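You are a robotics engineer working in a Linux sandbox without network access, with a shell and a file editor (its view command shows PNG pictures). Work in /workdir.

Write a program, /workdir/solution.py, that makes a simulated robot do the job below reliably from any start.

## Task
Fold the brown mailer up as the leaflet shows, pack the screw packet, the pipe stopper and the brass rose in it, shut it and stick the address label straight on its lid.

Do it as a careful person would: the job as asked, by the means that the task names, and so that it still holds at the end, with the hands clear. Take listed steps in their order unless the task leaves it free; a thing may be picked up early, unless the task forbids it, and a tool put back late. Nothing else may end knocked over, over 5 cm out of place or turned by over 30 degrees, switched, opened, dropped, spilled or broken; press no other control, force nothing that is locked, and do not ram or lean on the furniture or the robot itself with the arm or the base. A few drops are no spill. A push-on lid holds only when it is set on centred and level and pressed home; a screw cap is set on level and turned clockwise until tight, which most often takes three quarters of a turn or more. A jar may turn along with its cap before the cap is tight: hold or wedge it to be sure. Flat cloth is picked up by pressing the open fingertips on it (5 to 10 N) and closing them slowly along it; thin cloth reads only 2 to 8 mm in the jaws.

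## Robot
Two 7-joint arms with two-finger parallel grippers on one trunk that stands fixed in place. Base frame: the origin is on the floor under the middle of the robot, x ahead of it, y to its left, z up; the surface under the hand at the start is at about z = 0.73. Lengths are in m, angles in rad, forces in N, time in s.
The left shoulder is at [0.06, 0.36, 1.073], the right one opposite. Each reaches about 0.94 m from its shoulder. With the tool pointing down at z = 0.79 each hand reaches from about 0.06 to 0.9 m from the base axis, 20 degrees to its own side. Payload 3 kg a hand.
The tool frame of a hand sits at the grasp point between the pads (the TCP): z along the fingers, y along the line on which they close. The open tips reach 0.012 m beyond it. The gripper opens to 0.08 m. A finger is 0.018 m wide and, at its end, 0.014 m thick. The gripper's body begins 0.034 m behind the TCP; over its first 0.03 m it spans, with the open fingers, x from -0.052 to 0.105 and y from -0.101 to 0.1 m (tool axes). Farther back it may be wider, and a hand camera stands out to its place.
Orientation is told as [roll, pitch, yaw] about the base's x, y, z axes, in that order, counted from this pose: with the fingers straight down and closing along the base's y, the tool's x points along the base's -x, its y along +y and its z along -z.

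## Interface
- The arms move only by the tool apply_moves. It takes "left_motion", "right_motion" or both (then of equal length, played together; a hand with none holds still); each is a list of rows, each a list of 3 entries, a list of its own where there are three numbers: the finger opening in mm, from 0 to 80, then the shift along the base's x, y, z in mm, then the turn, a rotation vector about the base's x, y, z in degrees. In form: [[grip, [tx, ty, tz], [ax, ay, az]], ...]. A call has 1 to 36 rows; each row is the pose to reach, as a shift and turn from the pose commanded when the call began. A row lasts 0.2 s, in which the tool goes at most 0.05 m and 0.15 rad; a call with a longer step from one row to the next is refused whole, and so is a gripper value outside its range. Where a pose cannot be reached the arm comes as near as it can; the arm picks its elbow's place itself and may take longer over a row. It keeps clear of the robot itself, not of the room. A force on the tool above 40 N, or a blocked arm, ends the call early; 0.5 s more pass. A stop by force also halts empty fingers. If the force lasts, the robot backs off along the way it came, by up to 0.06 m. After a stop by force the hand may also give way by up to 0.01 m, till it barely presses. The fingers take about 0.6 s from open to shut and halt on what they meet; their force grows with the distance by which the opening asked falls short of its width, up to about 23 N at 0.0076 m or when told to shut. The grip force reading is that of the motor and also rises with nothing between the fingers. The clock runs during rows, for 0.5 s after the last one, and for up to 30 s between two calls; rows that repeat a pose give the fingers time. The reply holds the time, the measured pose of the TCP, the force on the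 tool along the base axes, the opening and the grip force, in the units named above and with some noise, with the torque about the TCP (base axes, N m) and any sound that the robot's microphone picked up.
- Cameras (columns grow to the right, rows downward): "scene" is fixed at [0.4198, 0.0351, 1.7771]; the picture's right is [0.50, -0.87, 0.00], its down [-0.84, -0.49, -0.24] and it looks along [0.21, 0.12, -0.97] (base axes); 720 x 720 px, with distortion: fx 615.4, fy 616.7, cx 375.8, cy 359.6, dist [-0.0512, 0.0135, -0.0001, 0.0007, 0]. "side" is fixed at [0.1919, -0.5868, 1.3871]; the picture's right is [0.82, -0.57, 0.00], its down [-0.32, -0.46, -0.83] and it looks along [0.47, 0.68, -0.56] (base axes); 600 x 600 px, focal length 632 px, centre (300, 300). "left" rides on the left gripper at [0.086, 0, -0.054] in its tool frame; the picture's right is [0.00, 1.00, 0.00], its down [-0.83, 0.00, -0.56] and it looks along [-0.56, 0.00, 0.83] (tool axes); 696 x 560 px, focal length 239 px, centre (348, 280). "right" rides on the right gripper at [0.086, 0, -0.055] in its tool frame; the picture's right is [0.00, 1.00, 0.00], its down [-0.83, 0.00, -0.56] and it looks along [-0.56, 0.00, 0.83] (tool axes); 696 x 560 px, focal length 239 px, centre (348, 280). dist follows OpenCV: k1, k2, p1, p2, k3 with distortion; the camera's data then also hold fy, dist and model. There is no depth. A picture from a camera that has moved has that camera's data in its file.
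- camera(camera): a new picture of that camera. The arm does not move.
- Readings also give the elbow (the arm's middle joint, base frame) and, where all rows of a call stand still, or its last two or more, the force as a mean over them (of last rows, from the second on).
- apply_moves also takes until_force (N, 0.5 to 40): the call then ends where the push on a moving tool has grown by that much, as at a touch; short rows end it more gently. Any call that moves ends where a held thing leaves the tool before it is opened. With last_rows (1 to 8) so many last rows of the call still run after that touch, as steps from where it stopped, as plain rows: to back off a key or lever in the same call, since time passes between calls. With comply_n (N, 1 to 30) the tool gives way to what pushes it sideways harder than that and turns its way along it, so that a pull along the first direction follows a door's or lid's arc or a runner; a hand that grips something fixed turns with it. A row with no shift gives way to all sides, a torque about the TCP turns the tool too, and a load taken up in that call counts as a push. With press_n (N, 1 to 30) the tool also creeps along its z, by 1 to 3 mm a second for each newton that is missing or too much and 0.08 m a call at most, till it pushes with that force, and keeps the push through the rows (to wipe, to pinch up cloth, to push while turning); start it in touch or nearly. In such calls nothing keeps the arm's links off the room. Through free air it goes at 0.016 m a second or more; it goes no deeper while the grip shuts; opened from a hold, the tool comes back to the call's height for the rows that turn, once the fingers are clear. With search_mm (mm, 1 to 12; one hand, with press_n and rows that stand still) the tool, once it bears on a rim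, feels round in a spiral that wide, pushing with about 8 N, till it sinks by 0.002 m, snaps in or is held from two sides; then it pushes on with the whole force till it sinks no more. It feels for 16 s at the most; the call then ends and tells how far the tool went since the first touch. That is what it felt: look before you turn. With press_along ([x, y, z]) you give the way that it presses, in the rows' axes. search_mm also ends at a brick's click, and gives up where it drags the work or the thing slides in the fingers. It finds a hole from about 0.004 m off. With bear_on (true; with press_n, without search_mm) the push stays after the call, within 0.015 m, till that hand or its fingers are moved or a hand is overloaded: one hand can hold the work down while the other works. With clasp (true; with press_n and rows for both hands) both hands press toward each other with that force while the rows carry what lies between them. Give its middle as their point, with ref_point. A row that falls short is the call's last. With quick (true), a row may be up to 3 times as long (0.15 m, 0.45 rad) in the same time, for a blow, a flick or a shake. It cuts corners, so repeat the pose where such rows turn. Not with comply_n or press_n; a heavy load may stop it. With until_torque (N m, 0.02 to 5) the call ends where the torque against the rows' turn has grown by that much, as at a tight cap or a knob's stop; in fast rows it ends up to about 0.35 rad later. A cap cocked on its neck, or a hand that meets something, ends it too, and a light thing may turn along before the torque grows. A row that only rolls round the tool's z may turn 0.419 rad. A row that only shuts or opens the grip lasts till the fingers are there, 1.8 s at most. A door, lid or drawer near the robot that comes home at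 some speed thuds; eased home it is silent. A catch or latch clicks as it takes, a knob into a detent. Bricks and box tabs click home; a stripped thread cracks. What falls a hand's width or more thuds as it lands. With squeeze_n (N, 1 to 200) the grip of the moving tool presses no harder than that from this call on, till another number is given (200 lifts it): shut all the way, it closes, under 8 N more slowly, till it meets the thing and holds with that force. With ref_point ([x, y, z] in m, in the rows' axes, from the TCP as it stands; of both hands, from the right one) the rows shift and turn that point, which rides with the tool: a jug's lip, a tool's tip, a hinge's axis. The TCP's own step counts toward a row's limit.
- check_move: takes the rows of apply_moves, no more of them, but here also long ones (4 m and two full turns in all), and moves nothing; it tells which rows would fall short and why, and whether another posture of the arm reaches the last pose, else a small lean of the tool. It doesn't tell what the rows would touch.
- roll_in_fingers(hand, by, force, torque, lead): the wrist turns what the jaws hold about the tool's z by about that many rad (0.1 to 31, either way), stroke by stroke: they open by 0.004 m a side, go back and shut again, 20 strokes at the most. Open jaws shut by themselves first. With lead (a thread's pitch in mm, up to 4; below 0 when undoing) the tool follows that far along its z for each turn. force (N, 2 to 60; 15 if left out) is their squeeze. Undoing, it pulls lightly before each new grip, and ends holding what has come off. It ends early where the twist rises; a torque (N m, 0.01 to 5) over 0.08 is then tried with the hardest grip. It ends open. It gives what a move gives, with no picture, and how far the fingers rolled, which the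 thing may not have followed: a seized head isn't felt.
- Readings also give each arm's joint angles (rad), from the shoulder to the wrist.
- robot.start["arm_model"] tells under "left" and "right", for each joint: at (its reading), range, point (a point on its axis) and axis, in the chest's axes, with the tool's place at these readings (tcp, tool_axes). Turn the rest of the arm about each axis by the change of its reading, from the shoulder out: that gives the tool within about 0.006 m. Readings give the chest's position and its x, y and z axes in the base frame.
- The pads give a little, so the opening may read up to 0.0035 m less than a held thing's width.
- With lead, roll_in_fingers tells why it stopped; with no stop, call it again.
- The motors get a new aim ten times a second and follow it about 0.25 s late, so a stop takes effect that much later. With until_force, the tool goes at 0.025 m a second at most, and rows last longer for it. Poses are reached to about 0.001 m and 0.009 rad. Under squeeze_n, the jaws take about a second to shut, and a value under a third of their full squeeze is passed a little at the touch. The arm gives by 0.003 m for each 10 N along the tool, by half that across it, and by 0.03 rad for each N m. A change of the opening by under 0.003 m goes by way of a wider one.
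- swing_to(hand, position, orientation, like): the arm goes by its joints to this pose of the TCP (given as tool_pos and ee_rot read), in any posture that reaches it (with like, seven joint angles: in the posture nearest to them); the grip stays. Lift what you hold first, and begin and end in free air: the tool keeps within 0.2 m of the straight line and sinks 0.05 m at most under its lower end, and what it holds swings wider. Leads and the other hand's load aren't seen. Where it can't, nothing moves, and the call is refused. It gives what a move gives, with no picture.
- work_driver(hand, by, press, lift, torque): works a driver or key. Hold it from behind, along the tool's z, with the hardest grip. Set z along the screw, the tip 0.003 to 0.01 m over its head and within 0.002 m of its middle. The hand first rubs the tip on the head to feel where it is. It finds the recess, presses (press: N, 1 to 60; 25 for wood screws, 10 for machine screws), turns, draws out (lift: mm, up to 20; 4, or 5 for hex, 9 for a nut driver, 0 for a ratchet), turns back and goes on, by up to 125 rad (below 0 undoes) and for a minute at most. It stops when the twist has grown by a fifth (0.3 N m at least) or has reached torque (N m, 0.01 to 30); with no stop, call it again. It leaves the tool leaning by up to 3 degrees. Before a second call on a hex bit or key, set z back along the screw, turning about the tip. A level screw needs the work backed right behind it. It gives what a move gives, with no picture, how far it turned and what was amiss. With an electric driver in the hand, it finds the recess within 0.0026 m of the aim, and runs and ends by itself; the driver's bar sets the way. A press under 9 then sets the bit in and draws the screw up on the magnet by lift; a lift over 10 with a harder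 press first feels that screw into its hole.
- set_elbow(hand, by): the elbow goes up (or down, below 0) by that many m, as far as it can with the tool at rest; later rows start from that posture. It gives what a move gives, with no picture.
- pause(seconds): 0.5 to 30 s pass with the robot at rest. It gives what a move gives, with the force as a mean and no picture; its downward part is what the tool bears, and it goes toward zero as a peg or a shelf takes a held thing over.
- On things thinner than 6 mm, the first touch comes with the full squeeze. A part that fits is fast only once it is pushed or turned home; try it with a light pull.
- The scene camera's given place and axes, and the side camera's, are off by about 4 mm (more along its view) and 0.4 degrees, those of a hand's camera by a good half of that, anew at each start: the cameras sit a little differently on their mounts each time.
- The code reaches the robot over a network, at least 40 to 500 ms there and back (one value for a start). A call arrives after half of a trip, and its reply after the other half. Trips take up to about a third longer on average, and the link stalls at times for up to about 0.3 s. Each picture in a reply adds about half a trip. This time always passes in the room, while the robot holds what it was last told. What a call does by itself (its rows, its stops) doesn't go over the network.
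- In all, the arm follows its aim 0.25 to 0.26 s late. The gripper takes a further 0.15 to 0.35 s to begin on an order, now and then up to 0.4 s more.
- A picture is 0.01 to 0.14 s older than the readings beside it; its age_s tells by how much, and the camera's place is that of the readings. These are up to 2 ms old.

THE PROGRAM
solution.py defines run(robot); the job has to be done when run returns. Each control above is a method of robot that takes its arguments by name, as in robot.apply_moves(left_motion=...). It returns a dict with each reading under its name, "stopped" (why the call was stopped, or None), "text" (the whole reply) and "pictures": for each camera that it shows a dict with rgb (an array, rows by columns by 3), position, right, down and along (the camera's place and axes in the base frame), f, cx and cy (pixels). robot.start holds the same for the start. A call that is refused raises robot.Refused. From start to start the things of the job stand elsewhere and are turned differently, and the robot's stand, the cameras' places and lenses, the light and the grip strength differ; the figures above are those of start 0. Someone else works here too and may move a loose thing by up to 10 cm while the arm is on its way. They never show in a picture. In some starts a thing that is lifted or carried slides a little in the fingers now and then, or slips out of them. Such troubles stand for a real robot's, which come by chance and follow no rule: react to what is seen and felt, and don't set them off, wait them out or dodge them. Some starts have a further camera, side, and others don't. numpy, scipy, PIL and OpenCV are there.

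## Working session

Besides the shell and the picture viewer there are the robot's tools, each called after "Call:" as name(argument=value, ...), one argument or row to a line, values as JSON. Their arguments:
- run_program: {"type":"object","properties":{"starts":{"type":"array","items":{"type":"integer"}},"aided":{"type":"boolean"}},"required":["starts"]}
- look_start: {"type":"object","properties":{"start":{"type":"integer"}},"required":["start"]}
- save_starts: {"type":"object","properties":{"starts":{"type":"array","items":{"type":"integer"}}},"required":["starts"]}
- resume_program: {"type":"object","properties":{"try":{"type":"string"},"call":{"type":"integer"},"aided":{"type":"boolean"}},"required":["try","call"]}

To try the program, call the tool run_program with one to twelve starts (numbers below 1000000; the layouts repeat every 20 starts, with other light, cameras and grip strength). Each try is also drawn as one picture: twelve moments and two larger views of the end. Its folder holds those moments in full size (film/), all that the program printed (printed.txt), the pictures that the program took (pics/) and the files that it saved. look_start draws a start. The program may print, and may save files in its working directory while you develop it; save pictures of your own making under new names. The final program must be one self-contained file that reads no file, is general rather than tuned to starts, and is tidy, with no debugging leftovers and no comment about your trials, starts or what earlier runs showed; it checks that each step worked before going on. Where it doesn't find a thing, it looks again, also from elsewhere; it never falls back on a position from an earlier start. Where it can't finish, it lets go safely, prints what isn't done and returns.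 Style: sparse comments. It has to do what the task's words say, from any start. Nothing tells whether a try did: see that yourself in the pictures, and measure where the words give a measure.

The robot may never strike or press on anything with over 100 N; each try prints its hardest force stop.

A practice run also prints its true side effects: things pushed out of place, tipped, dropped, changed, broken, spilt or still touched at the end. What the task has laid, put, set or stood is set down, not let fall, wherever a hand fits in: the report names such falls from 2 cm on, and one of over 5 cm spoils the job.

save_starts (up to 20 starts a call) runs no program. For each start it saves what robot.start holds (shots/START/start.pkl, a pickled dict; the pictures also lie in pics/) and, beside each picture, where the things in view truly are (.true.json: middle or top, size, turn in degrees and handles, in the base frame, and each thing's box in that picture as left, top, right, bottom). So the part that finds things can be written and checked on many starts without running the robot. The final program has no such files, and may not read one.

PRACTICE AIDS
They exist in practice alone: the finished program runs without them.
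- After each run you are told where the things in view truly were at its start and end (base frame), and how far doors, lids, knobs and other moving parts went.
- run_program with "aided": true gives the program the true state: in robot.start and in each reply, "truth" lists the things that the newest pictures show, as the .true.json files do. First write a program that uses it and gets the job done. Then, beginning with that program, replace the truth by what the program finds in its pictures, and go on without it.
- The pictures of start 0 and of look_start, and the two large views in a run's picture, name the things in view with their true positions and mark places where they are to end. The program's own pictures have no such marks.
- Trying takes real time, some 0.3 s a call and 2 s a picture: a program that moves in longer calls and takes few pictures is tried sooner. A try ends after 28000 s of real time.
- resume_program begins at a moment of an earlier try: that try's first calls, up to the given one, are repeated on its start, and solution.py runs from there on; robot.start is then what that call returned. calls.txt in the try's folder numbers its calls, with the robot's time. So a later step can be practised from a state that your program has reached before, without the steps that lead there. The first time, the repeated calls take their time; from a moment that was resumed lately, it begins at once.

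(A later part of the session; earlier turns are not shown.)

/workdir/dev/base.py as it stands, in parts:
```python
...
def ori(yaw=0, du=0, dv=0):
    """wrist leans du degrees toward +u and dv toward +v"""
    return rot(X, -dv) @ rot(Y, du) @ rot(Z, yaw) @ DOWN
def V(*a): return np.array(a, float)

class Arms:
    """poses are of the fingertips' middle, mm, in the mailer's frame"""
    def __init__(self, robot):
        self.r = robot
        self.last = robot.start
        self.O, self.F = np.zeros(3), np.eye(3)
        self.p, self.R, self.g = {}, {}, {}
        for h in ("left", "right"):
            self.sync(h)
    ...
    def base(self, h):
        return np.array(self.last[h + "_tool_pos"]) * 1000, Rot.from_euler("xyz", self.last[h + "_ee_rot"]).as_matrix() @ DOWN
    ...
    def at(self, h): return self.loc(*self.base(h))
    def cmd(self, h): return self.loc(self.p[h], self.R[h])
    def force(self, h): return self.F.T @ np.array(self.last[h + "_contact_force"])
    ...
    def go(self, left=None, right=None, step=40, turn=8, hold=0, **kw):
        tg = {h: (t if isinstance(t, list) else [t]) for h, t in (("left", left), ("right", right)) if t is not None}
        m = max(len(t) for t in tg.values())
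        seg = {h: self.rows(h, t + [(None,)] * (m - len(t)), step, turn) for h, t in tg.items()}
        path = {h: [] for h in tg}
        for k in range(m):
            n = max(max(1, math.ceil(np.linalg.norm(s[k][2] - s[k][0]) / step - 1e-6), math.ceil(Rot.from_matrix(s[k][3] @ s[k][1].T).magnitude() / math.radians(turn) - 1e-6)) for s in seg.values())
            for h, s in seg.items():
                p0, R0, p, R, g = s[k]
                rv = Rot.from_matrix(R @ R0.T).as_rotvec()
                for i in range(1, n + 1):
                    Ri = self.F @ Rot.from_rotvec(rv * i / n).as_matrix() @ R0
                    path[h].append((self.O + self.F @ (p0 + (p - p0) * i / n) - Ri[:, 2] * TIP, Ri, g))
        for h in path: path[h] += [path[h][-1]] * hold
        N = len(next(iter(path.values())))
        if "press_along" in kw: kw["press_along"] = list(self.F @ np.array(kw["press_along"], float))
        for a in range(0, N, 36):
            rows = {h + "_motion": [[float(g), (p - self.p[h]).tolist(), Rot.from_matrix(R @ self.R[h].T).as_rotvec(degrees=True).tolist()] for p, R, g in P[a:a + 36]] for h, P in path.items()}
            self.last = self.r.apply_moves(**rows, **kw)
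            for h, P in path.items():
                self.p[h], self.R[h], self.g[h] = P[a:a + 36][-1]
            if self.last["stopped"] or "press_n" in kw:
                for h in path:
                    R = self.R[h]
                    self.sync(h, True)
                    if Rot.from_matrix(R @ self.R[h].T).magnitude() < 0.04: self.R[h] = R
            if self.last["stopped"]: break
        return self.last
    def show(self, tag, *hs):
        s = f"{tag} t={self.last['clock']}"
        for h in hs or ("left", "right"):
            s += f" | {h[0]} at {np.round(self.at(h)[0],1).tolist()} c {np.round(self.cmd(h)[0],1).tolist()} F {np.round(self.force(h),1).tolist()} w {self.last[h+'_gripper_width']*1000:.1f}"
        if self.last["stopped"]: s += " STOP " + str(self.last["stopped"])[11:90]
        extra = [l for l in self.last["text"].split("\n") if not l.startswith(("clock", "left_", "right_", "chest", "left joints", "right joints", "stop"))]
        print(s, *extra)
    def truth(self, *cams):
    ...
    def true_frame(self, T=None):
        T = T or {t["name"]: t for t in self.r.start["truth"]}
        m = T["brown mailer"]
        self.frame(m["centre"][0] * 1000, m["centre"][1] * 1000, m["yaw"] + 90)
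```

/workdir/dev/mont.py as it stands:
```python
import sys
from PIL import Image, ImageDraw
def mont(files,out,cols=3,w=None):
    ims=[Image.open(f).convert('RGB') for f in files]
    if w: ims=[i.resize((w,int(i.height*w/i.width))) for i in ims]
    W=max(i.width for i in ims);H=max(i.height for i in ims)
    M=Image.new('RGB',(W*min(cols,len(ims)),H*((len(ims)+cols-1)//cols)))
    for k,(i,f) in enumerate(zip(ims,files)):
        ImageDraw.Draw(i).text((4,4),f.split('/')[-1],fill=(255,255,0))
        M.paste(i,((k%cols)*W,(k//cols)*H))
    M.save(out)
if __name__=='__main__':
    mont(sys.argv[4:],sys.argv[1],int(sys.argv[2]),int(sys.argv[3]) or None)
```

```bash
cd /workdir; R=runs/010_start7; head -9 $R/printed.txt | cut -c1-200; python3 dev/mont.py dev/a.png 3 560 $(ls $R/pics/*left.png | sed -n 2p) $(ls $R/pics/*right.png | sed -n 2p) $(ls $R/pics/*side.png | tail -1)
```

```text
touch t=6.9 | l at [30.2, 0.0, 3.3] c [30.0, 0.0, 0.0] F [-0.1, 3.6, 7.6] w 60.3
drag t=9.7 | l at [-14.7, -0.5, 3.3] c [-15.0, 0.0, 0.0] F [2.1, -1.0, 7.4] w 60.3
   T: bw=-0 fw=0 lbe=0 lfe=0 liw=0 llw=0 low=0 lwt=0 rfe=0 box [-15.0, -1.0, 1.0] yaw 0.0 tilt 0
hold t=20.1 | l at [25.8, 65.0, 5.3] c [23.4, 66.5, -5.0] F [-1.9, 1.3, 23.5] w 0.1
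under t=25.8 | r at [-116.4, -59.4, -9.7] c [-110.0, -60.0, -9.0] F [-17.2, -0.5, -0.4] w 0.0
a5 t=28.0 | r at [-110.8, -61.2, -1.1] c [-108.2, -60.0, -1.4] F [-7.7, -4.0, 2.0] w 0.0
   T: bw=0 fw=3 lbe=0 lfe=0 liw=0 llw=0 low=0 lwt=0 rfe=0 box [4.0, -2.0, 1.0] yaw 2.0 tilt 0
a10 t=30.2 | r at [-108.9, -61.8, 2.6] c [-107.8, -60.0, 2.9] F [-6.1, -3.6, -1.3] w 0.0
   T: bw=0 fw=6 lbe=0 lfe=0 liw=0 llw=0 low=0 lwt=0 rfe=0 box [5.0, -3.0, 1.0] yaw 3.0 tilt 0
```

View /workdir/dev/a.png

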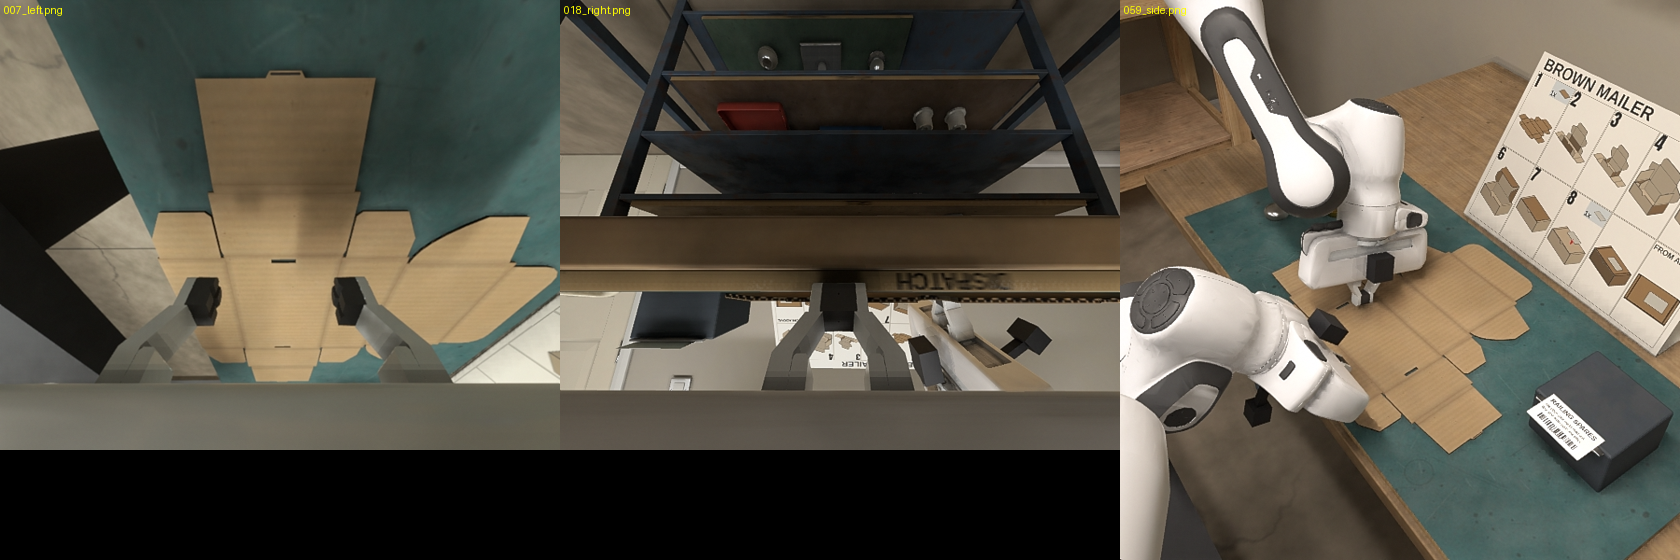

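```bash
cd /workdir
cat > dev/e2.py <<'E'
def trim(A, h, F, n=3):
    for _ in range(n):
        d = (A.force(h) - F) * V(0.25, 0.25, 0.33)
        A.go(**{h: (A.cmd(h)[0] + d,)}, step=2, hold=2)
def run(robot):
    A = Arms(robot); A.true_frame()
    A.go(left=(V(65, 185, 120), ori(0), 0), right=(V(65, -175, 120), ori(0), 0))
    A.go(left=(V(65, 185, 6),), right=(V(65, -175, 6),), hold=1)
    A.go(left=(V(65, 185, 1.3),), right=(V(65, -175, 1.3),), step=2, hold=1)
    A.go(left=(V(20, 185, 1.3),), right=(V(20, -175, 1.3),), step=5, hold=1); A.show("drag")
    A.go(left=(V(24, 185, 100),), right=(V(24, -175, 100),))
    A.true_frame(A.truth("left", "scene"))
    A.go(left=[(V(20, 100, 60), ori(-90, 0, 10), 50), (V(10, 65, 10),)], right=(V(-150, -120, 100), ori(0), 0), hold=1)
    A.go(left=(V(10, 65, 3),), step=1, hold=2)
    trim(A, "left", V(0, 0, 25), 3); A.show("hold", "left")
    R = ori(0, -30, 0); v = -60
    A.go(right=[(V(-140, v, 30), R), (V(-135, v, -7),), (V(-110, v, -7),)], step=15, hold=2); A.show("under", "right")
    lead = R @ V(-9, 0, 0)
    def pt(a, r=50):
        a = math.radians(a)
        return (V(-51.4 - r * math.cos(a) - 1.5 * math.sin(a), v, 1.5 + r * math.sin(a) - 1.5 * math.cos(a)) - lead,)
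    for a in (10, 20, 30, 40, 50):
        A.go(right=pt(a), step=3, hold=5); A.show(f"a{a}", "right"); A.truth("right")
    A.go(right=pt(10), step=5, hold=2); A.truth("right")
    for top in (70, 90, 110):
        A.go(right=[pt(a) for a in range(top - 30, top + 1, 10)], step=5, hold=5); A.show(f"a{top}", "right"); A.truth("right")
        A.go(right=[pt(a) for a in range(top, top - 51, -10)], step=9, hold=2); A.truth("right")
    robot.pause(seconds=30); A.truth("right", "side")
E
cat dev/base.py dev/e2.py > solution.py
```

```text
(no output)
```

Call:
run_program(
  starts=[14],
  aided=true,
)

```text
start 14: the program ran to its end; ended at 94 s after 40 calls; force stops 4, the hardest at 44 N; side effects: parcel is still touched; picture: runs/011_start14/film.png
truly, at the start (base frame, m): brown mailer middle [0.588, -0.04, 0.743], turned -90.0 degrees; screw packet middle [0.734, 0.262, 0.75], turned -176.0 degrees; brown mailer inside top [0.592, -0.04, 0.745], turned -90.0 degrees; pipe stopper middle [0.83, 0.108, 0.75], turned 26.0 degrees; brass rose middle [0.836, 0.253, 0.75], turned 100.0 degrees; address label middle [0.643, -0.34, 0.817], turned -90.0 degrees; brown mailer right inner wall middle [0.588, -0.223, 0.743], turned to -0.0 degrees (shut 90.0, open 0.0); brown mailer right wall top middle [0.588, -0.191, 0.743], turned to -0.0 degrees (shut 90.0, open 0.0); brown mailer right outer wall middle [0.588, -0.158, 0.743], turned to 0.0 degrees (shut 90.0, open 0.0); brown mailer right front ear middle [0.508, -0.147, 0.743], turned to -0.0 degrees (shut 90.0, open 0.0); brown mailer left inner wall middle [0.588, 0.143, 0.743], turned to -0.0 degrees (shut 90.0, open 0.0); brown mailer right back ear middle [0.668, -0.147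, 0.743], turned to 0.0 degrees (shut 90.0, open 0.0); brown mailer left wall top middle [0.588, 0.111, 0.743], turned to -0.0 degrees (shut 90.0, open 0.0); label feeder middle [0.704, -0.34, 0.779], turned -90.0 degrees; brown mailer left outer wall middle [0.588, 0.078, 0.743], turned to 0.0 degrees (shut 90.0, open 0.0); brown mailer left front ear middle [0.508, 0.068, 0.743], turned to -0.0 degrees (shut 90.0, open 0.0)
truly, at the end (base frame, m): brown mailer middle [0.591, -0.04, 0.743], turned -90.0 degrees; screw packet middle [0.737, 0.262, 0.75], turned -176.0 degrees; brown mailer inside top [0.595, -0.04, 0.745], turned -90.0 degrees; pipe stopper middle [0.833, 0.108, 0.75], turned 26.0 degrees; brass rose middle [0.839, 0.253, 0.75], turned 100.0 degrees; address label middle [0.645, -0.34, 0.817], turned -90.0 degrees; brown mailer left outer wall middle [0.591, 0.078, 0.744], turned to 0.0 degrees (shut 90.0, open 0.0); brown mailer right front ear middle [0.511, -0.148, 0.744], turned to -0.0 degrees (shut 90.0, open 0.0); brown mailer front wall middle [0.51, -0.04, 0.744], turned to 0.0 degrees (shut 90.0, open 0.0); brown mailer left back ear middle [0.671, 0.067, 0.744], turned to 0.0 degrees (shut 90.0, open 0.0); brown mailer left wall top middle [0.591, 0.111, 0.744], turned to -0.0 degrees (shut 90.0, open 0.0); teal job board middle [0.666, -0.04, 0.736], turned -90.0 degrees; brown mailer left front ear middle [0.512, 0.067, 0.744], turned to 0.0 degrees (shut 90.0, open 0.0); brown mailer back wall middle [0.672, -0.04, 0.743], turned to -0.0 degrees (shut 90.0, open 0.0); brown mailer left inner wall middle [0.591, 0.143, 0.744], turned to -0.0 degrees (shut 90.0, open 0.0); brown mailer right outer wall middle [0.591, -0.158, 0.743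], turned to -0.0 degrees (shut 90.0, open 0.0)
truly, parts that move: brown mailer right inner wall turns from 90 (shut) to 0 (open) degrees: -0 at the start, -0 to -0 on the way, -0 at the end; brown mailer right wall top turns from 90 (shut) to 0 (open) degrees: -0 at the start, -0 to -0 on the way, -0 at the end; brown mailer right outer wall turns from 90 (shut) to 0 (open) degrees: 0 at the start, 0 to 0 on the way, -0 at the end; brown mailer right front ear turns from 90 (shut) to 0 (open) degrees: -0 at the start, -0 to -0 on the way, -0 at the end; brown mailer left inner wall turns from 90 (shut) to 0 (open) degrees: -0 at the start, -0 to -0 on the way, -0 at the end; brown mailer right back ear turns from 90 (shut) to 0 (open) degrees: 0 at the start, 0 to 0 on the way, 0 at the end; brown mailer left wall top turns from 90 (shut) to 0 (open) degrees: -0 at the start, -0 to -0 on the way, -0 at the end; brown mailer left outer wall turns from 90 (shut) to 0 (open) degrees: 0 at the start, 0 to 0.1 on the way, 0 at the end
.1, 1.0] w 0.3 | r at [45.8, -178.0, 21.1] c [45.6, -177.7, 20.7] F [0.7, -0.5, 1.1] w 0.0 STOP row 8 (right hand): the force on the tool passed its limit at 40 N (the reading
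   T: lbe=0 lfe=-0 liw=0 low=0 lwt=-0 rbe=0 rfe=-0 riw=-0 row=0 rwt=-0 box [0.0, 0.0, 1.0] yaw 0.0 tilt 0
hold t=22.4 | l at [11.4, 64.4, 4.5] c [7.9, 66.1, -6.9] F [-2.0, 2.3, 23.3] w 49.5
under t=25.4 | r at [-132.9, -59.3, -5.4] c [-132.6, -59.1, -5.6] F [-1.8, -0.1, 0.3] w 0.0 STOP row 12 (right hand): the force on the tool passed its limit at 40 N (the readin
a10 t=28.8 | r at [-108.5, -59.9, 4.7] c [-108.7, -60.0, 4.2] F [1.1, -1.0, 1.5] w 0.0
   T: bw=-0 fw=0 lbe=0 lfe=0 liw=0 low=0 lwt=-0 rfe=-0 row=0 box [3.0, 0.0, 1.0] yaw 0.0 tilt 0
a20 t=31.2 | r at [-106.7, -59.7, 12.9] c [-106.7, -60.0, 12.7] F [0.6, 0.3, -0.2] w 0.0
   T: bw=-0 fw=0 lbe=0 lfe=0 liw=0 low=0 lwt=-0 rfe=-0 row=0 box [3.0, 0.0, 1.0] yaw 0.0 tilt 0
a30 t=33.6 | r at [-103.0, -60.2, 21.1] c [-103.2, -60.0, 20.7] F [0.4, 0.3, 1.1] w 0.0
   T: bw=-0 fw=0 lbe=0 lfe=0 liw=0 low=0 lwt=-0 rfe=-0 row=0 box [3.0, 0.0, 1.0] yaw 0.0 tilt 0
a40 t=36.1 | r at [-98.5, -59.6, 28.2] c [-98.5, -60.0, 28.0] F [-0.1, -0.5, -0.2] w 0.0
   T: bw=-0 fw=0 lbe=0 lfe=0 liw=0 low=0 lwt=-0 rfe=-0 row=0 box [3.0, 0.0, 1.0] yaw 0.0 tilt 0
a50 t=38.5 | r at [-92.5, -59.7, 34.5] c [-92.5, -60.0, 34.3] F [-0.6, -0.3, 0.6] w 0.0
   T: bw=-0 fw=0 lbe=0 lfe=0 liw=0 low=0 lwt=-0 rfe=-0 row=0 box [3.0, 0.0, 1.0] yaw 0.0 tilt 0
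   T: bw=-0 fw=0 lbe=0 lfe=0 liw=0 low=0 lwt=-0 rfe=-0 row=0 box [3.0, 0.0, 1.0] yaw 0.0 tilt 0
a70 t=45.4 | r at [-77.9, -59.5, 43.8] c [-77.7, -60.0, 43.5] F [0.4, 0.2, -0.1] w 0.0
   T: bw=-0 fw=0 lbe=0 lfe=0 liw=0 low=0 lwt=-0 rfe=-0 row=-0 box [3.0, 0.0, 1.0] yaw 0.0 tilt 0
   T: bw=-0 fw=0 lbe=0 lfe=0 liw=0 low=0 lwt=-0 rfe=-0 row=-0 box [3.0, 0.0, 1.0] yaw 0.0 tilt 0
a90 t=52.3 | r at [-61.1, -59.9, 47.4] c [-60.7, -60.0, 47.0] F [0.0, -0.5, -0.3] w 0.0
   T: bw=-0 fw=0 lbe=0 lfe=0 liw=0 low=0 lwt=-0 rfe=-0 row=-0 box [3.0, 0.0, 1.0] yaw 0.0 tilt 0
   T: bw=-0 fw=0 lbe=0 lfe=0 liw=0 low=0 lwt=-0 rfe=-0 row=-0 box [3.0, 0.0, 1.0] yaw 0.0 tilt 0
a110 t=59.1 | r at [-43.3, -60.0, 45.3] c [-43.5, -60.0, 44.5] F [0.4, 0.9, 0.6] w 0.0
   T: bw=-0 fw=0 lbe=0 lfe=0 liw=0 low=0 lwt=-0 rfe=-0 row=0 box [3.0, 0.0, 1.0] yaw 0.0 tilt 0
   T: bw=-0 fw=0 lbe=0 lfe=0 liw=0 low=0 lwt=-0 rfe=-0 row=0 box [3.0, 0.0, 1.0] yaw 0.0 tilt 0
   T: bw=-0 fw=0 lbe=0 lfe=0 liw=-0 low=0 lwt=-0 rfe=-0 row=-0 box [3.0, 0.0, 1.0] yaw 0.0 tilt 0
```

```bash
cd /workdir; head -8 $(ls -d runs/* | tail -1)/printed.txt | cut -c1-220
```

```text
drag t=9.4 | l at [39.5, 186.1, 4.2] c [39.7, 186.3, 3.9] F [-0.4, -1.1, 1.0] w 0.3 | r at [45.8, -178.0, 21.1] c [45.6, -177.7, 20.7] F [0.7, -0.5, 1.1] w 0.0 STOP row 8 (right hand): the force on the tool passed its li
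   T: lbe=0 lfe=-0 liw=0 low=0 lwt=-0 rbe=0 rfe=-0 riw=-0 row=0 rwt=-0 box [0.0, 0.0, 1.0] yaw 0.0 tilt 0
hold t=22.4 | l at [11.4, 64.4, 4.5] c [7.9, 66.1, -6.9] F [-2.0, 2.3, 23.3] w 49.5
under t=25.4 | r at [-132.9, -59.3, -5.4] c [-132.6, -59.1, -5.6] F [-1.8, -0.1, 0.3] w 0.0 STOP row 12 (right hand): the force on the tool passed its limit at 40 N (the readin
a10 t=28.8 | r at [-108.5, -59.9, 4.7] c [-108.7, -60.0, 4.2] F [1.1, -1.0, 1.5] w 0.0
   T: bw=-0 fw=0 lbe=0 lfe=0 liw=0 low=0 lwt=-0 rfe=-0 row=0 box [3.0, 0.0, 1.0] yaw 0.0 tilt 0
a20 t=31.2 | r at [-106.7, -59.7, 12.9] c [-106.7, -60.0, 12.7] F [0.6, 0.3, -0.2] w 0.0
   T: bw=-0 fw=0 lbe=0 lfe=0 liw=0 low=0 lwt=-0 rfe=-0 row=0 box [3.0, 0.0, 1.0] yaw 0.0 tilt 0
```

```bash
cd /workdir; python3 - <<'E'
s=open('dev/base.py').read()
s=s.replace('''            if self.last["stopped"]: break
''','''            if self.last["stopped"]:
                if "until_force" not in kw or "passed its limit" in self.last["stopped"]:
                    self.show("ABORT"); self.truth("side", "scene"); raise Abort
                break
            if "out of reach" in self.last["text"]:
                self.show("ABORT"); self.truth("side", "scene"); raise Abort
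''')
s=s.replace("class Arms:","class Abort(Exception): pass\ndef run(robot):\n    try: main(robot)\n    except Abort: pass\n\nclass Arms:")
open('dev/base.py','w').write(s)
s=open('dev/e2.py').read()
s=s.replace("def run(","def main(")
a=s.index("    A.go(left=(V(65, 185, 120)"); b=s.index("    A.true_frame(A.truth")
s=s[:a]+'''    A.go(left=(V(68, 175, 120), ori(-90), 0), right=(V(68, -175, 120), ori(-90), 0))
    A.go(left=(V(68, 175, 6),), right=(V(68, -175, 6),), hold=1)
    A.go(left=(V(68, 175, 1.4),), right=(V(68, -175, 1.4),), step=2, hold=1)
    A.go(left=(V(20, 175, 1.4),), right=(V(20, -175, 1.4),), step=5, hold=1); A.show("drag")
    A.go(left=(V(24, 175, 100),), right=(V(24, -175, 100),))
'''+s[b:]
open('dev/e2.py','w').write(s)
E
cat dev/base.py dev/e2.py > solution.py
```

```text
(no output)
```

Call:
run_program(
  starts=[14],
  aided=true,
)

```text
start 14: the program ran to its end; ended at 92 s after 40 calls; force stops 0; side effects: parcel is still touched; picture: runs/012_start14/film.png
truly, at the start (base frame, m): brown mailer middle [0.588, -0.04, 0.743], turned -90.0 degrees; screw packet middle [0.734, 0.262, 0.75], turned -176.0 degrees; brown mailer inside top [0.592, -0.04, 0.745], turned -90.0 degrees; pipe stopper middle [0.83, 0.108, 0.75], turned 26.0 degrees; brass rose middle [0.836, 0.253, 0.75], turned 100.0 degrees; address label middle [0.643, -0.34, 0.817], turned -90.0 degrees; brown mailer right inner wall middle [0.588, -0.223, 0.743], turned to -0.0 degrees (shut 90.0, open 0.0); brown mailer right wall top middle [0.588, -0.191, 0.743], turned to -0.0 degrees (shut 90.0, open 0.0); brown mailer right outer wall middle [0.588, -0.158, 0.743], turned to 0.0 degrees (shut 90.0, open 0.0); brown mailer right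 front ear middle [0.508, -0.147, 0.743], turned to -0.0 degrees (shut 90.0, open 0.0); brown mailer left inner wall middle [0.588, 0.143, 0.743], turned to -0.0 degrees (shut 90.0, open 0.0); brown mailer right back ear middle [0.668, -0.147, 0.743], turned to 0.0 degrees (shut 90.0, open 0.0); brown mailer left wall top middle [0.588, 0.111, 0.743], turned to -0.0 degrees (shut 90.0, open 0.0); label feeder middle [0.704, -0.34, 0.779], turned -90.0 degrees; brown mailer left outer wall middle [0.588, 0.078, 0.743], turned to 0.0 degrees (shut 90.0, open 0.0); brown mailer left front ear middle [0.508, 0.068, 0.743], turned to -0.0 degrees (shut 90.0, open 0.0)
truly, at the end (base frame, m): brown mailer middle [0.561, -0.037, 0.743], turned -81.0 degrees; screw packet middle [0.734, 0.262, 0.75], turned -176.0 degrees; brown mailer inside top [0.565, -0.036, 0.745], turned -81.0 degrees; pipe stopper middle [0.83, 0.108, 0.75], turned 26.0 degrees; brass rose middle [0.836, 0.253, 0.75], turned 100.0 degrees; address label middle [0.643, -0.34, 0.817], turned -90.0 degrees; brown mailer left outer wall middle [0.543, 0.08, 0.744], turned to 0.8 degrees (shut 90.0, open 0.0); brown mailer front wall middle [0.485, -0.048, 0.757], turned to 28.7 degrees (shut 90.0, open 0.0); brown mailer right front ear middle [0.502, -0.154, 0.757], turned to -0.0 degrees (shut 90.0, open 0.0); brown mailer left back ear middle [0.623, 0.082, 0.744], turned to 1.3 degrees (shut 90.0, open 0.0); brown mailer left wall top middle [0.538, 0.113, 0.744], turned to -0.0 degrees (shut 90.0, open 0.0); brown mailer left front ear middle [0.469, 0.058, 0.757], turned to 0.2 degrees (shut 90.0, open 0.0); brown mailer back wall middle [0.641, -0.024, 0.743], turned to 0.0 degrees (shut 90.0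, open 0.0); brown mailer left inner wall middle [0.533, 0.144, 0.745], turned to 0.0 degrees (shut 90.0, open 0.0); teal job board middle [0.663, -0.04, 0.736], turned -90.0 degrees; brown mailer right outer wall middle [0.579, -0.153, 0.744], turned to 0.1 degrees (shut 90.0, open 0.0)
truly, parts that move: brown mailer right inner wall turns from 90 (shut) to 0 (open) degrees: -0 at the start, -0 to -0 on the way, 0 at the end; brown mailer right wall top turns from 90 (shut) to 0 (open) degrees: -0 at the start, -0 to -0 on the way, -0 at the end; brown mailer right outer wall turns from 90 (shut) to 0 (open) degrees: 0 at the start, 0 to 0.1 on the way, 0.1 at the end; brown mailer right front ear turns from 90 (shut) to 0 (open) degrees: -0 at the start, -0 to -0 on the way, -0 at the end; brown mailer left inner wall turns from 90 (shut) to 0 (open) degrees: -0 at the start, -0 to -0 on the way, 0 at the end; brown mailer right back ear turns from 90 (shut) to 0 (open) degrees: 0 at the start, 0 to 0 on the way, 0 at the end; brown mailer left wall top turns from 90 (shut) to 0 (open) degrees: -0 at the start, -0 to -0 on the way, -0 at the end; brown mailer left outer wall turns from 90 (shut) to 0 (open) degrees: 0 at the start, 0 to 2.5 on the way, 0.8 at the end
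drag t=8.8 | l at [19.7, 174.8, 1.6] c [20.0, 175.0, 1.4] F [-0.3, -0.1, -0.2] w 0.0 | r at [19.7, -175.4, 1.1] c [20.0, -175.0, 1.4] F [0.8, -0.7, -0.4] w 0.0
   T: lbe=0 liw=0 llw=0 low=0 lwt=-0 rbe=0 riw=0 rlw=0 row=0 rwt=-0 box [-42.0, 0.0, 1.0] yaw 0.0 tilt 0
hold t=21.0 | l at [10.3, 65.3, 4.5] c [7.7, 66.2, -7.5] F [-2.0, 1.7, 24.2] w 49.6
under t=25.7 | r at [-111.6, -61.3, -6.8] c [-110.0, -60.0, -7.0] F [-5.2, -1.0, -0.6] w 0.0
a10 t=28.1 | r at [-110.2, -61.6, 3.1] c [-108.7, -60.0, 4.2] F [-4.7, -2.4, -2.9] w 0.0
   T: bw=0 fw=12 lbe=0 lfe=0 liw=0 low=0 lwt=-0 rfe=0 row=0 box [3.0, 0.0, 2.0] yaw 1.0 tilt 0
a20 t=30.5 | r at [-108.2, -61.2, 11.7] c [-106.7, -60.0, 12.7] F [-3.9, -1.3, -2.2] w 0.0
   T: bw=0 fw=17 lbe=2 lfe=0 liw=0 low=2 lwt=-0 rfe=0 row=0 box [3.0, 0.0, 4.0] yaw 1.0 tilt 2
a30 t=32.9 | r at [-104.5, -61.0, 19.6] c [-103.2, -60.0, 20.7] F [-4.0, -1.4, -2.0] w 0.0
   T: bw=0 fw=26 lbe=2 lfe=0 liw=0 low=2 lwt=-0 rfe=0 row=0 box [4.0, 0.0, 3.0] yaw 1.0 tilt 1
a40 t=35.4 | r at [-99.6, -61.0, 27.3] c [-98.5, -60.0, 28.0] F [-2.3, -1.2, -1.9] w 0.0
   T: bw=0 fw=35 lbe=2 lfe=0 liw=0 low=2 lwt=-0 rfe=0 row=0 box [4.0, 0.0, 3.0] yaw 1.0 tilt 1
a50 t=37.8 | r at [-93.3, -60.7, 33.5] c [-92.5, -60.0, 34.3] F [-3.2, -1.6, -2.3] w 0.0
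   T: bw=0 fw=45 lbe=2 lfe=0 liw=0 low=2 lwt=-0 rfe=0 row=0 box [4.0, 0.0, 2.0] yaw 1.0 tilt 1
   T: bw=0 fw=21 lbe=1 lfe=0 liw=0 low=1 lwt=-0 rfe=0 row=0 box [4.0, 0.0, 1.0] yaw 1.0 tilt 0
a70 t=44.7 | r at [-80.1, -61.5, 43.5] c [-77.7, -60.0, 43.5] F [-7.5, -3.4, -1.1] w 0.0
   T: bw=0 fw=55 lbe=2 lfe=0 liw=0 low=2 lwt=-0 rfe=0 row=0 box [8.0, 1.0, 4.0] yaw 3.0 tilt 2
   T: bw=0 fw=27 lbe=1 lfe=0 liw=0 low=1 lwt=-0 rfe=0 row=0 box [7.0, 1.0, 1.0] yaw 3.0 tilt 0
a90 t=51.6 | r at [-63.7, -63.0, 46.7] c [-60.7, -60.0, 47.0] F [-9.6, -5.9, 0.8] w 0.0
   T: bw=0 fw=56 lbe=2 lfe=0 liw=0 low=2 lwt=-0 rfe=-0 row=0 box [19.0, 5.0, 4.0] yaw 10.0 tilt 2
   T: bw=0 fw=29 lbe=1 lfe=0 liw=0 low=1 lwt=-0 rfe=-0 row=0 box [17.0, 5.0, 1.0] yaw 9.0 tilt 0
a110 t=58.5 | r at [-43.3, -60.7, 45.2] c [-43.5, -60.0, 44.5] F [-0.1, -0.1, 0.7] w 0.0
   T: bw=0 fw=29 lbe=1 lfe=0 liw=0 low=1 lwt=-0 rfe=-0 row=0 box [16.0, 5.0, 1.0] yaw 9.0 tilt 0
   T: bw=0 fw=29 lbe=1 lfe=0 liw=0 low=1 lwt=-0 rfe=-0 row=0 box [16.0, 5.0, 1.0] yaw 9.0 tilt 0
   T: bw=0 fw=29 lbe=1 lfe=0 liw=0 low=1 lwt=-0 rfe=-0 row=0 box [15.0, 3.0, 1.0] yaw 9.0 tilt 0
```

```bash
cd /workdir; head -6 $(ls -d runs/* | tail -1)/printed.txt | cut -c1-220
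```

```text
drag t=8.8 | l at [19.7, 174.8, 1.6] c [20.0, 175.0, 1.4] F [-0.3, -0.1, -0.2] w 0.0 | r at [19.7, -175.4, 1.1] c [20.0, -175.0, 1.4] F [0.8, -0.7, -0.4] w 0.0
   T: lbe=0 liw=0 llw=0 low=0 lwt=-0 rbe=0 riw=0 rlw=0 row=0 rwt=-0 box [-42.0, 0.0, 1.0] yaw 0.0 tilt 0
hold t=21.0 | l at [10.3, 65.3, 4.5] c [7.7, 66.2, -7.5] F [-2.0, 1.7, 24.2] w 49.6
under t=25.7 | r at [-111.6, -61.3, -6.8] c [-110.0, -60.0, -7.0] F [-5.2, -1.0, -0.6] w 0.0
a10 t=28.1 | r at [-110.2, -61.6, 3.1] c [-108.7, -60.0, 4.2] F [-4.7, -2.4, -2.9] w 0.0
   T: bw=0 fw=12 lbe=0 lfe=0 liw=0 low=0 lwt=-0 rfe=0 row=0 box [3.0, 0.0, 2.0] yaw 1.0 tilt 0
```

```bash
cd /workdir
cat > dev/e2.py <<'E'
def trim(A, h, F, n=3):
    for _ in range(n):
        d = (A.force(h) - F) * V(0.25, 0.25, 0.36)
        A.go(**{h: (A.cmd(h)[0] + d,)}, step=3, hold=2)
def main(robot):
    A = Arms(robot); A.true_frame()
    v = -28
    A.go(left=(V(10, 60, 80), ori(-90, 0, 15), 76), right=(V(-130, -50, 80), ori(90), 0))
    A.go(left=(V(0, 50, 9),), right=(V(-128, v, 6),), hold=1)
    A.go(left=(V(-1, 50, 2),), right=(V(-127, v, 1.2),), step=1.5, hold=2)
    trim(A, "left", V(4, 0, 30), 2); A.show("hold")
    p = V(-123, v, A.cmd("right")[0][2] + 0.9 - A.at("right")[0][2])
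    A.go(right=(p,), step=2, hold=1); A.show("pre", "right")
    def arc(a): 
        a = math.radians(a)
        return (p + V(59 * (1 - math.cos(a)), 0, 59 * math.sin(a)),)
    A.go(right=[arc(0)] * 4 + [arc(a) for a in range(2, 41, 2)], press_n=10, press_along=[1, 0, 0]); A.show("lift"); T = A.truth("right")
    A.true_frame(T)
    A.go(right=[(V(-51.4 - 14 - 59 * math.cos(a), v, 59 * math.sin(a) - 10),) for a in np.radians([50, 60, 70, 80, 90])], step=6, hold=4); A.show("90"); A.truth("right")
    A.go(right=(V(-115, v, 45),), left=(V(30, 200, 100),), step=30, hold=2); A.truth("right")
E
cat dev/base.py dev/e2.py > solution.py
```

```text
(no output)
```

Call:
run_program(
  starts=[7],
  aided=true,
)

```text
start 7: the program ran to its end; ended at 23 s after 12 calls; force stops 0; side effects: none; picture: runs/013_start7/film.png
truly, at the start (base frame, m): brown mailer middle [0.488, -0.04, 0.743], turned -90.0 degrees; screw packet middle [0.705, 0.31, 0.75], turned 72.0 degrees; brown mailer inside top [0.492, -0.04, 0.745], turned -90.0 degrees; pipe stopper middle [0.501, 0.304, 0.75], turned 102.0 degrees; brass rose middle [0.595, 0.252, 0.75], turned -63.0 degrees; address label middle [0.543, -0.34, 0.817], turned -90.0 degrees; label feeder middle [0.604, -0.34, 0.779], turned -90.0 degrees; brown mailer right back ear middle [0.568, -0.147, 0.743], turned to 0.0 degrees (shut 90.0, open 0.0); brown mailer right lid wing middle [0.649, -0.138, 0.743], turned to 0.0 degrees (shut 90.0, open 0.0); brown mailer right inner wall middle [0.488, -0.223, 0.743], turned to -0.0 degrees (shut 90.0, open 0.0); brown mailer right wall top middle [0.488, -0.191, 0.743], turned to -0.0 degrees (shut 90.0, open 0.0); brown mailer right outer wall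 middle [0.488, -0.158, 0.743], turned to 0.0 degrees (shut 90.0, open 0.0); brown mailer back wall middle [0.569, -0.04, 0.743], turned to -0.0 degrees (shut 90.0, open 0.0); brown mailer lid middle [0.648, -0.04, 0.743], turned to -0.0 degrees (shut 90.0, open 0.0); brown mailer left inner wall middle [0.488, 0.143, 0.743], turned to -0.0 degrees (shut 90.0, open 0.0); teal job board middle [0.563, -0.04, 0.736], turned -90.0 degrees
truly, at the end (base frame, m): brown mailer middle [0.489, -0.032, 0.744], turned -89.0 degrees; screw packet middle [0.705, 0.31, 0.75], turned 72.0 degrees; brown mailer inside top [0.493, -0.032, 0.745], turned -89.0 degrees; pipe stopper middle [0.501, 0.304, 0.75], turned 102.0 degrees; brass rose middle [0.595, 0.252, 0.75], turned -63.0 degrees; address label middle [0.543, -0.34, 0.817], turned -90.0 degrees; brown mailer front wall middle [0.41, -0.033, 0.753], turned to 18.0 degrees (shut 90.0, open 0.0); brown mailer right front ear middle [0.413, -0.141, 0.752], turned to -0.0 degrees (shut 90.0, open 0.0); brown mailer left inner wall middle [0.486, 0.151, 0.744], turned to -0.0 degrees (shut 90.0, open 0.0); brown mailer left wall top middle [0.486, 0.119, 0.744], turned to -0.0 degrees (shut 90.0, open 0.0); brown mailer left outer wall middle [0.487, 0.086, 0.744], turned to 0.0 degrees (shut 90.0, open 0.0); brown mailer right outer wall middle [0.491, -0.15, 0.744], turned to 0.1 degrees (shut 90.0, open 0.0); brown mailer left back ear middle [0.567, 0.077, 0.744], turned to 0.0 degrees (shut 90.0, open 0.0); brown mailer left front ear middle [0.409, 0.074, 0.752], turned to 0.0 degrees (shut 90.0, open 0.0); brown mailer right wall top middle [0.492, -0.183, 0.744], turned to -0.0 degrees (shut 90.0, open 0.0); brown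 mailer right inner wall middle [0.492, -0.215, 0.744], turned to -0.0 degrees (shut 90.0, open 0.0)
truly, parts that move: brown mailer right back ear turns from 90 (shut) to 0 (open) degrees: 0 at the start, 0 to 0 on the way, 0 at the end; brown mailer right lid wing turns from 90 (shut) to 0 (open) degrees: 0 at the start, 0 to 0 on the way, 0 at the end; brown mailer right inner wall turns from 90 (shut) to 0 (open) degrees: -0 at the start, -0 to -0 on the way, -0 at the end; brown mailer right wall top turns from 90 (shut) to 0 (open) degrees: -0 at the start, -0 to -0 on the way, -0 at the end; brown mailer right outer wall turns from 90 (shut) to 0 (open) degrees: 0 at the start, 0 to 0.1 on the way, 0.1 at the end; brown mailer back wall turns from 90 (shut) to 0 (open) degrees: -0 at the start, -0 to -0 on the way, 0 at the end; brown mailer lid turns from 90 (shut) to 0 (open) degrees: -0 at the start, -0 to -0 on the way, -0 at the end; brown mailer left inner wall turns from 90 (shut) to 0 (open) degrees: -0 at the start, -0 to -0 on the way, -0 at the end
hold t=9.7 | l at [-0.3, 49.6, 5.3] c [-3.7, 50.5, -8.3] F [-0.7, -0.7, 27.5] w 76.4 | r at [-127.4, -27.7, 1.3] c [-127.0, -28.0, 1.2] F [-0.3, 0.3, 1.0] w 0.2
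pre t=11.1 | r at [-123.8, -27.3, 0.3] c [-123.0, -28.0, 0.8] F [-0.7, -0.2, 1.8] w 0.2
lift t=16.6 | l at [0.9, 49.6, 5.0] c [-3.7, 50.5, -8.3] F [2.2, -1.6, 27.4] w 76.3 | r at [-108.6, -28.1, 36.9] c [-107.3, -28.0, 36.5] F [-7.9, -0.8, 1.2] w 0.2
   T: bw=0 fw=38 lbe=0 lfe=0 liw=-0 low=0 lwt=-0 rfe=0 row=0 box [2.0, 0.0, 1.0] yaw 1.0 tilt 0
90 t=20.2 | l at [0.8, 49.7, 5.1] c [-4.8, 50.6, -8.3] F [4.0, -1.6, 26.0] w 75.6 | r at [-63.7, -28.4, 51.1] c [-65.4, -28.0, 49.0] F [-0.2, 0.8, -0.1] w 0.2
   T: bw=0 fw=18 lbe=0 lfe=0 liw=-0 low=0 lwt=-0 rfe=-0 row=0 box [2.0, -0.0, 1.0] yaw 1.0 tilt 0
   T: fw=18 lbe=0 lfe=0 liw=-0 low=0 lwt=-0 rfe=-0 riw=-0 row=0 rwt=-0 box [-1.0, 8.0, 2.0] yaw 1.0 tilt 0
```

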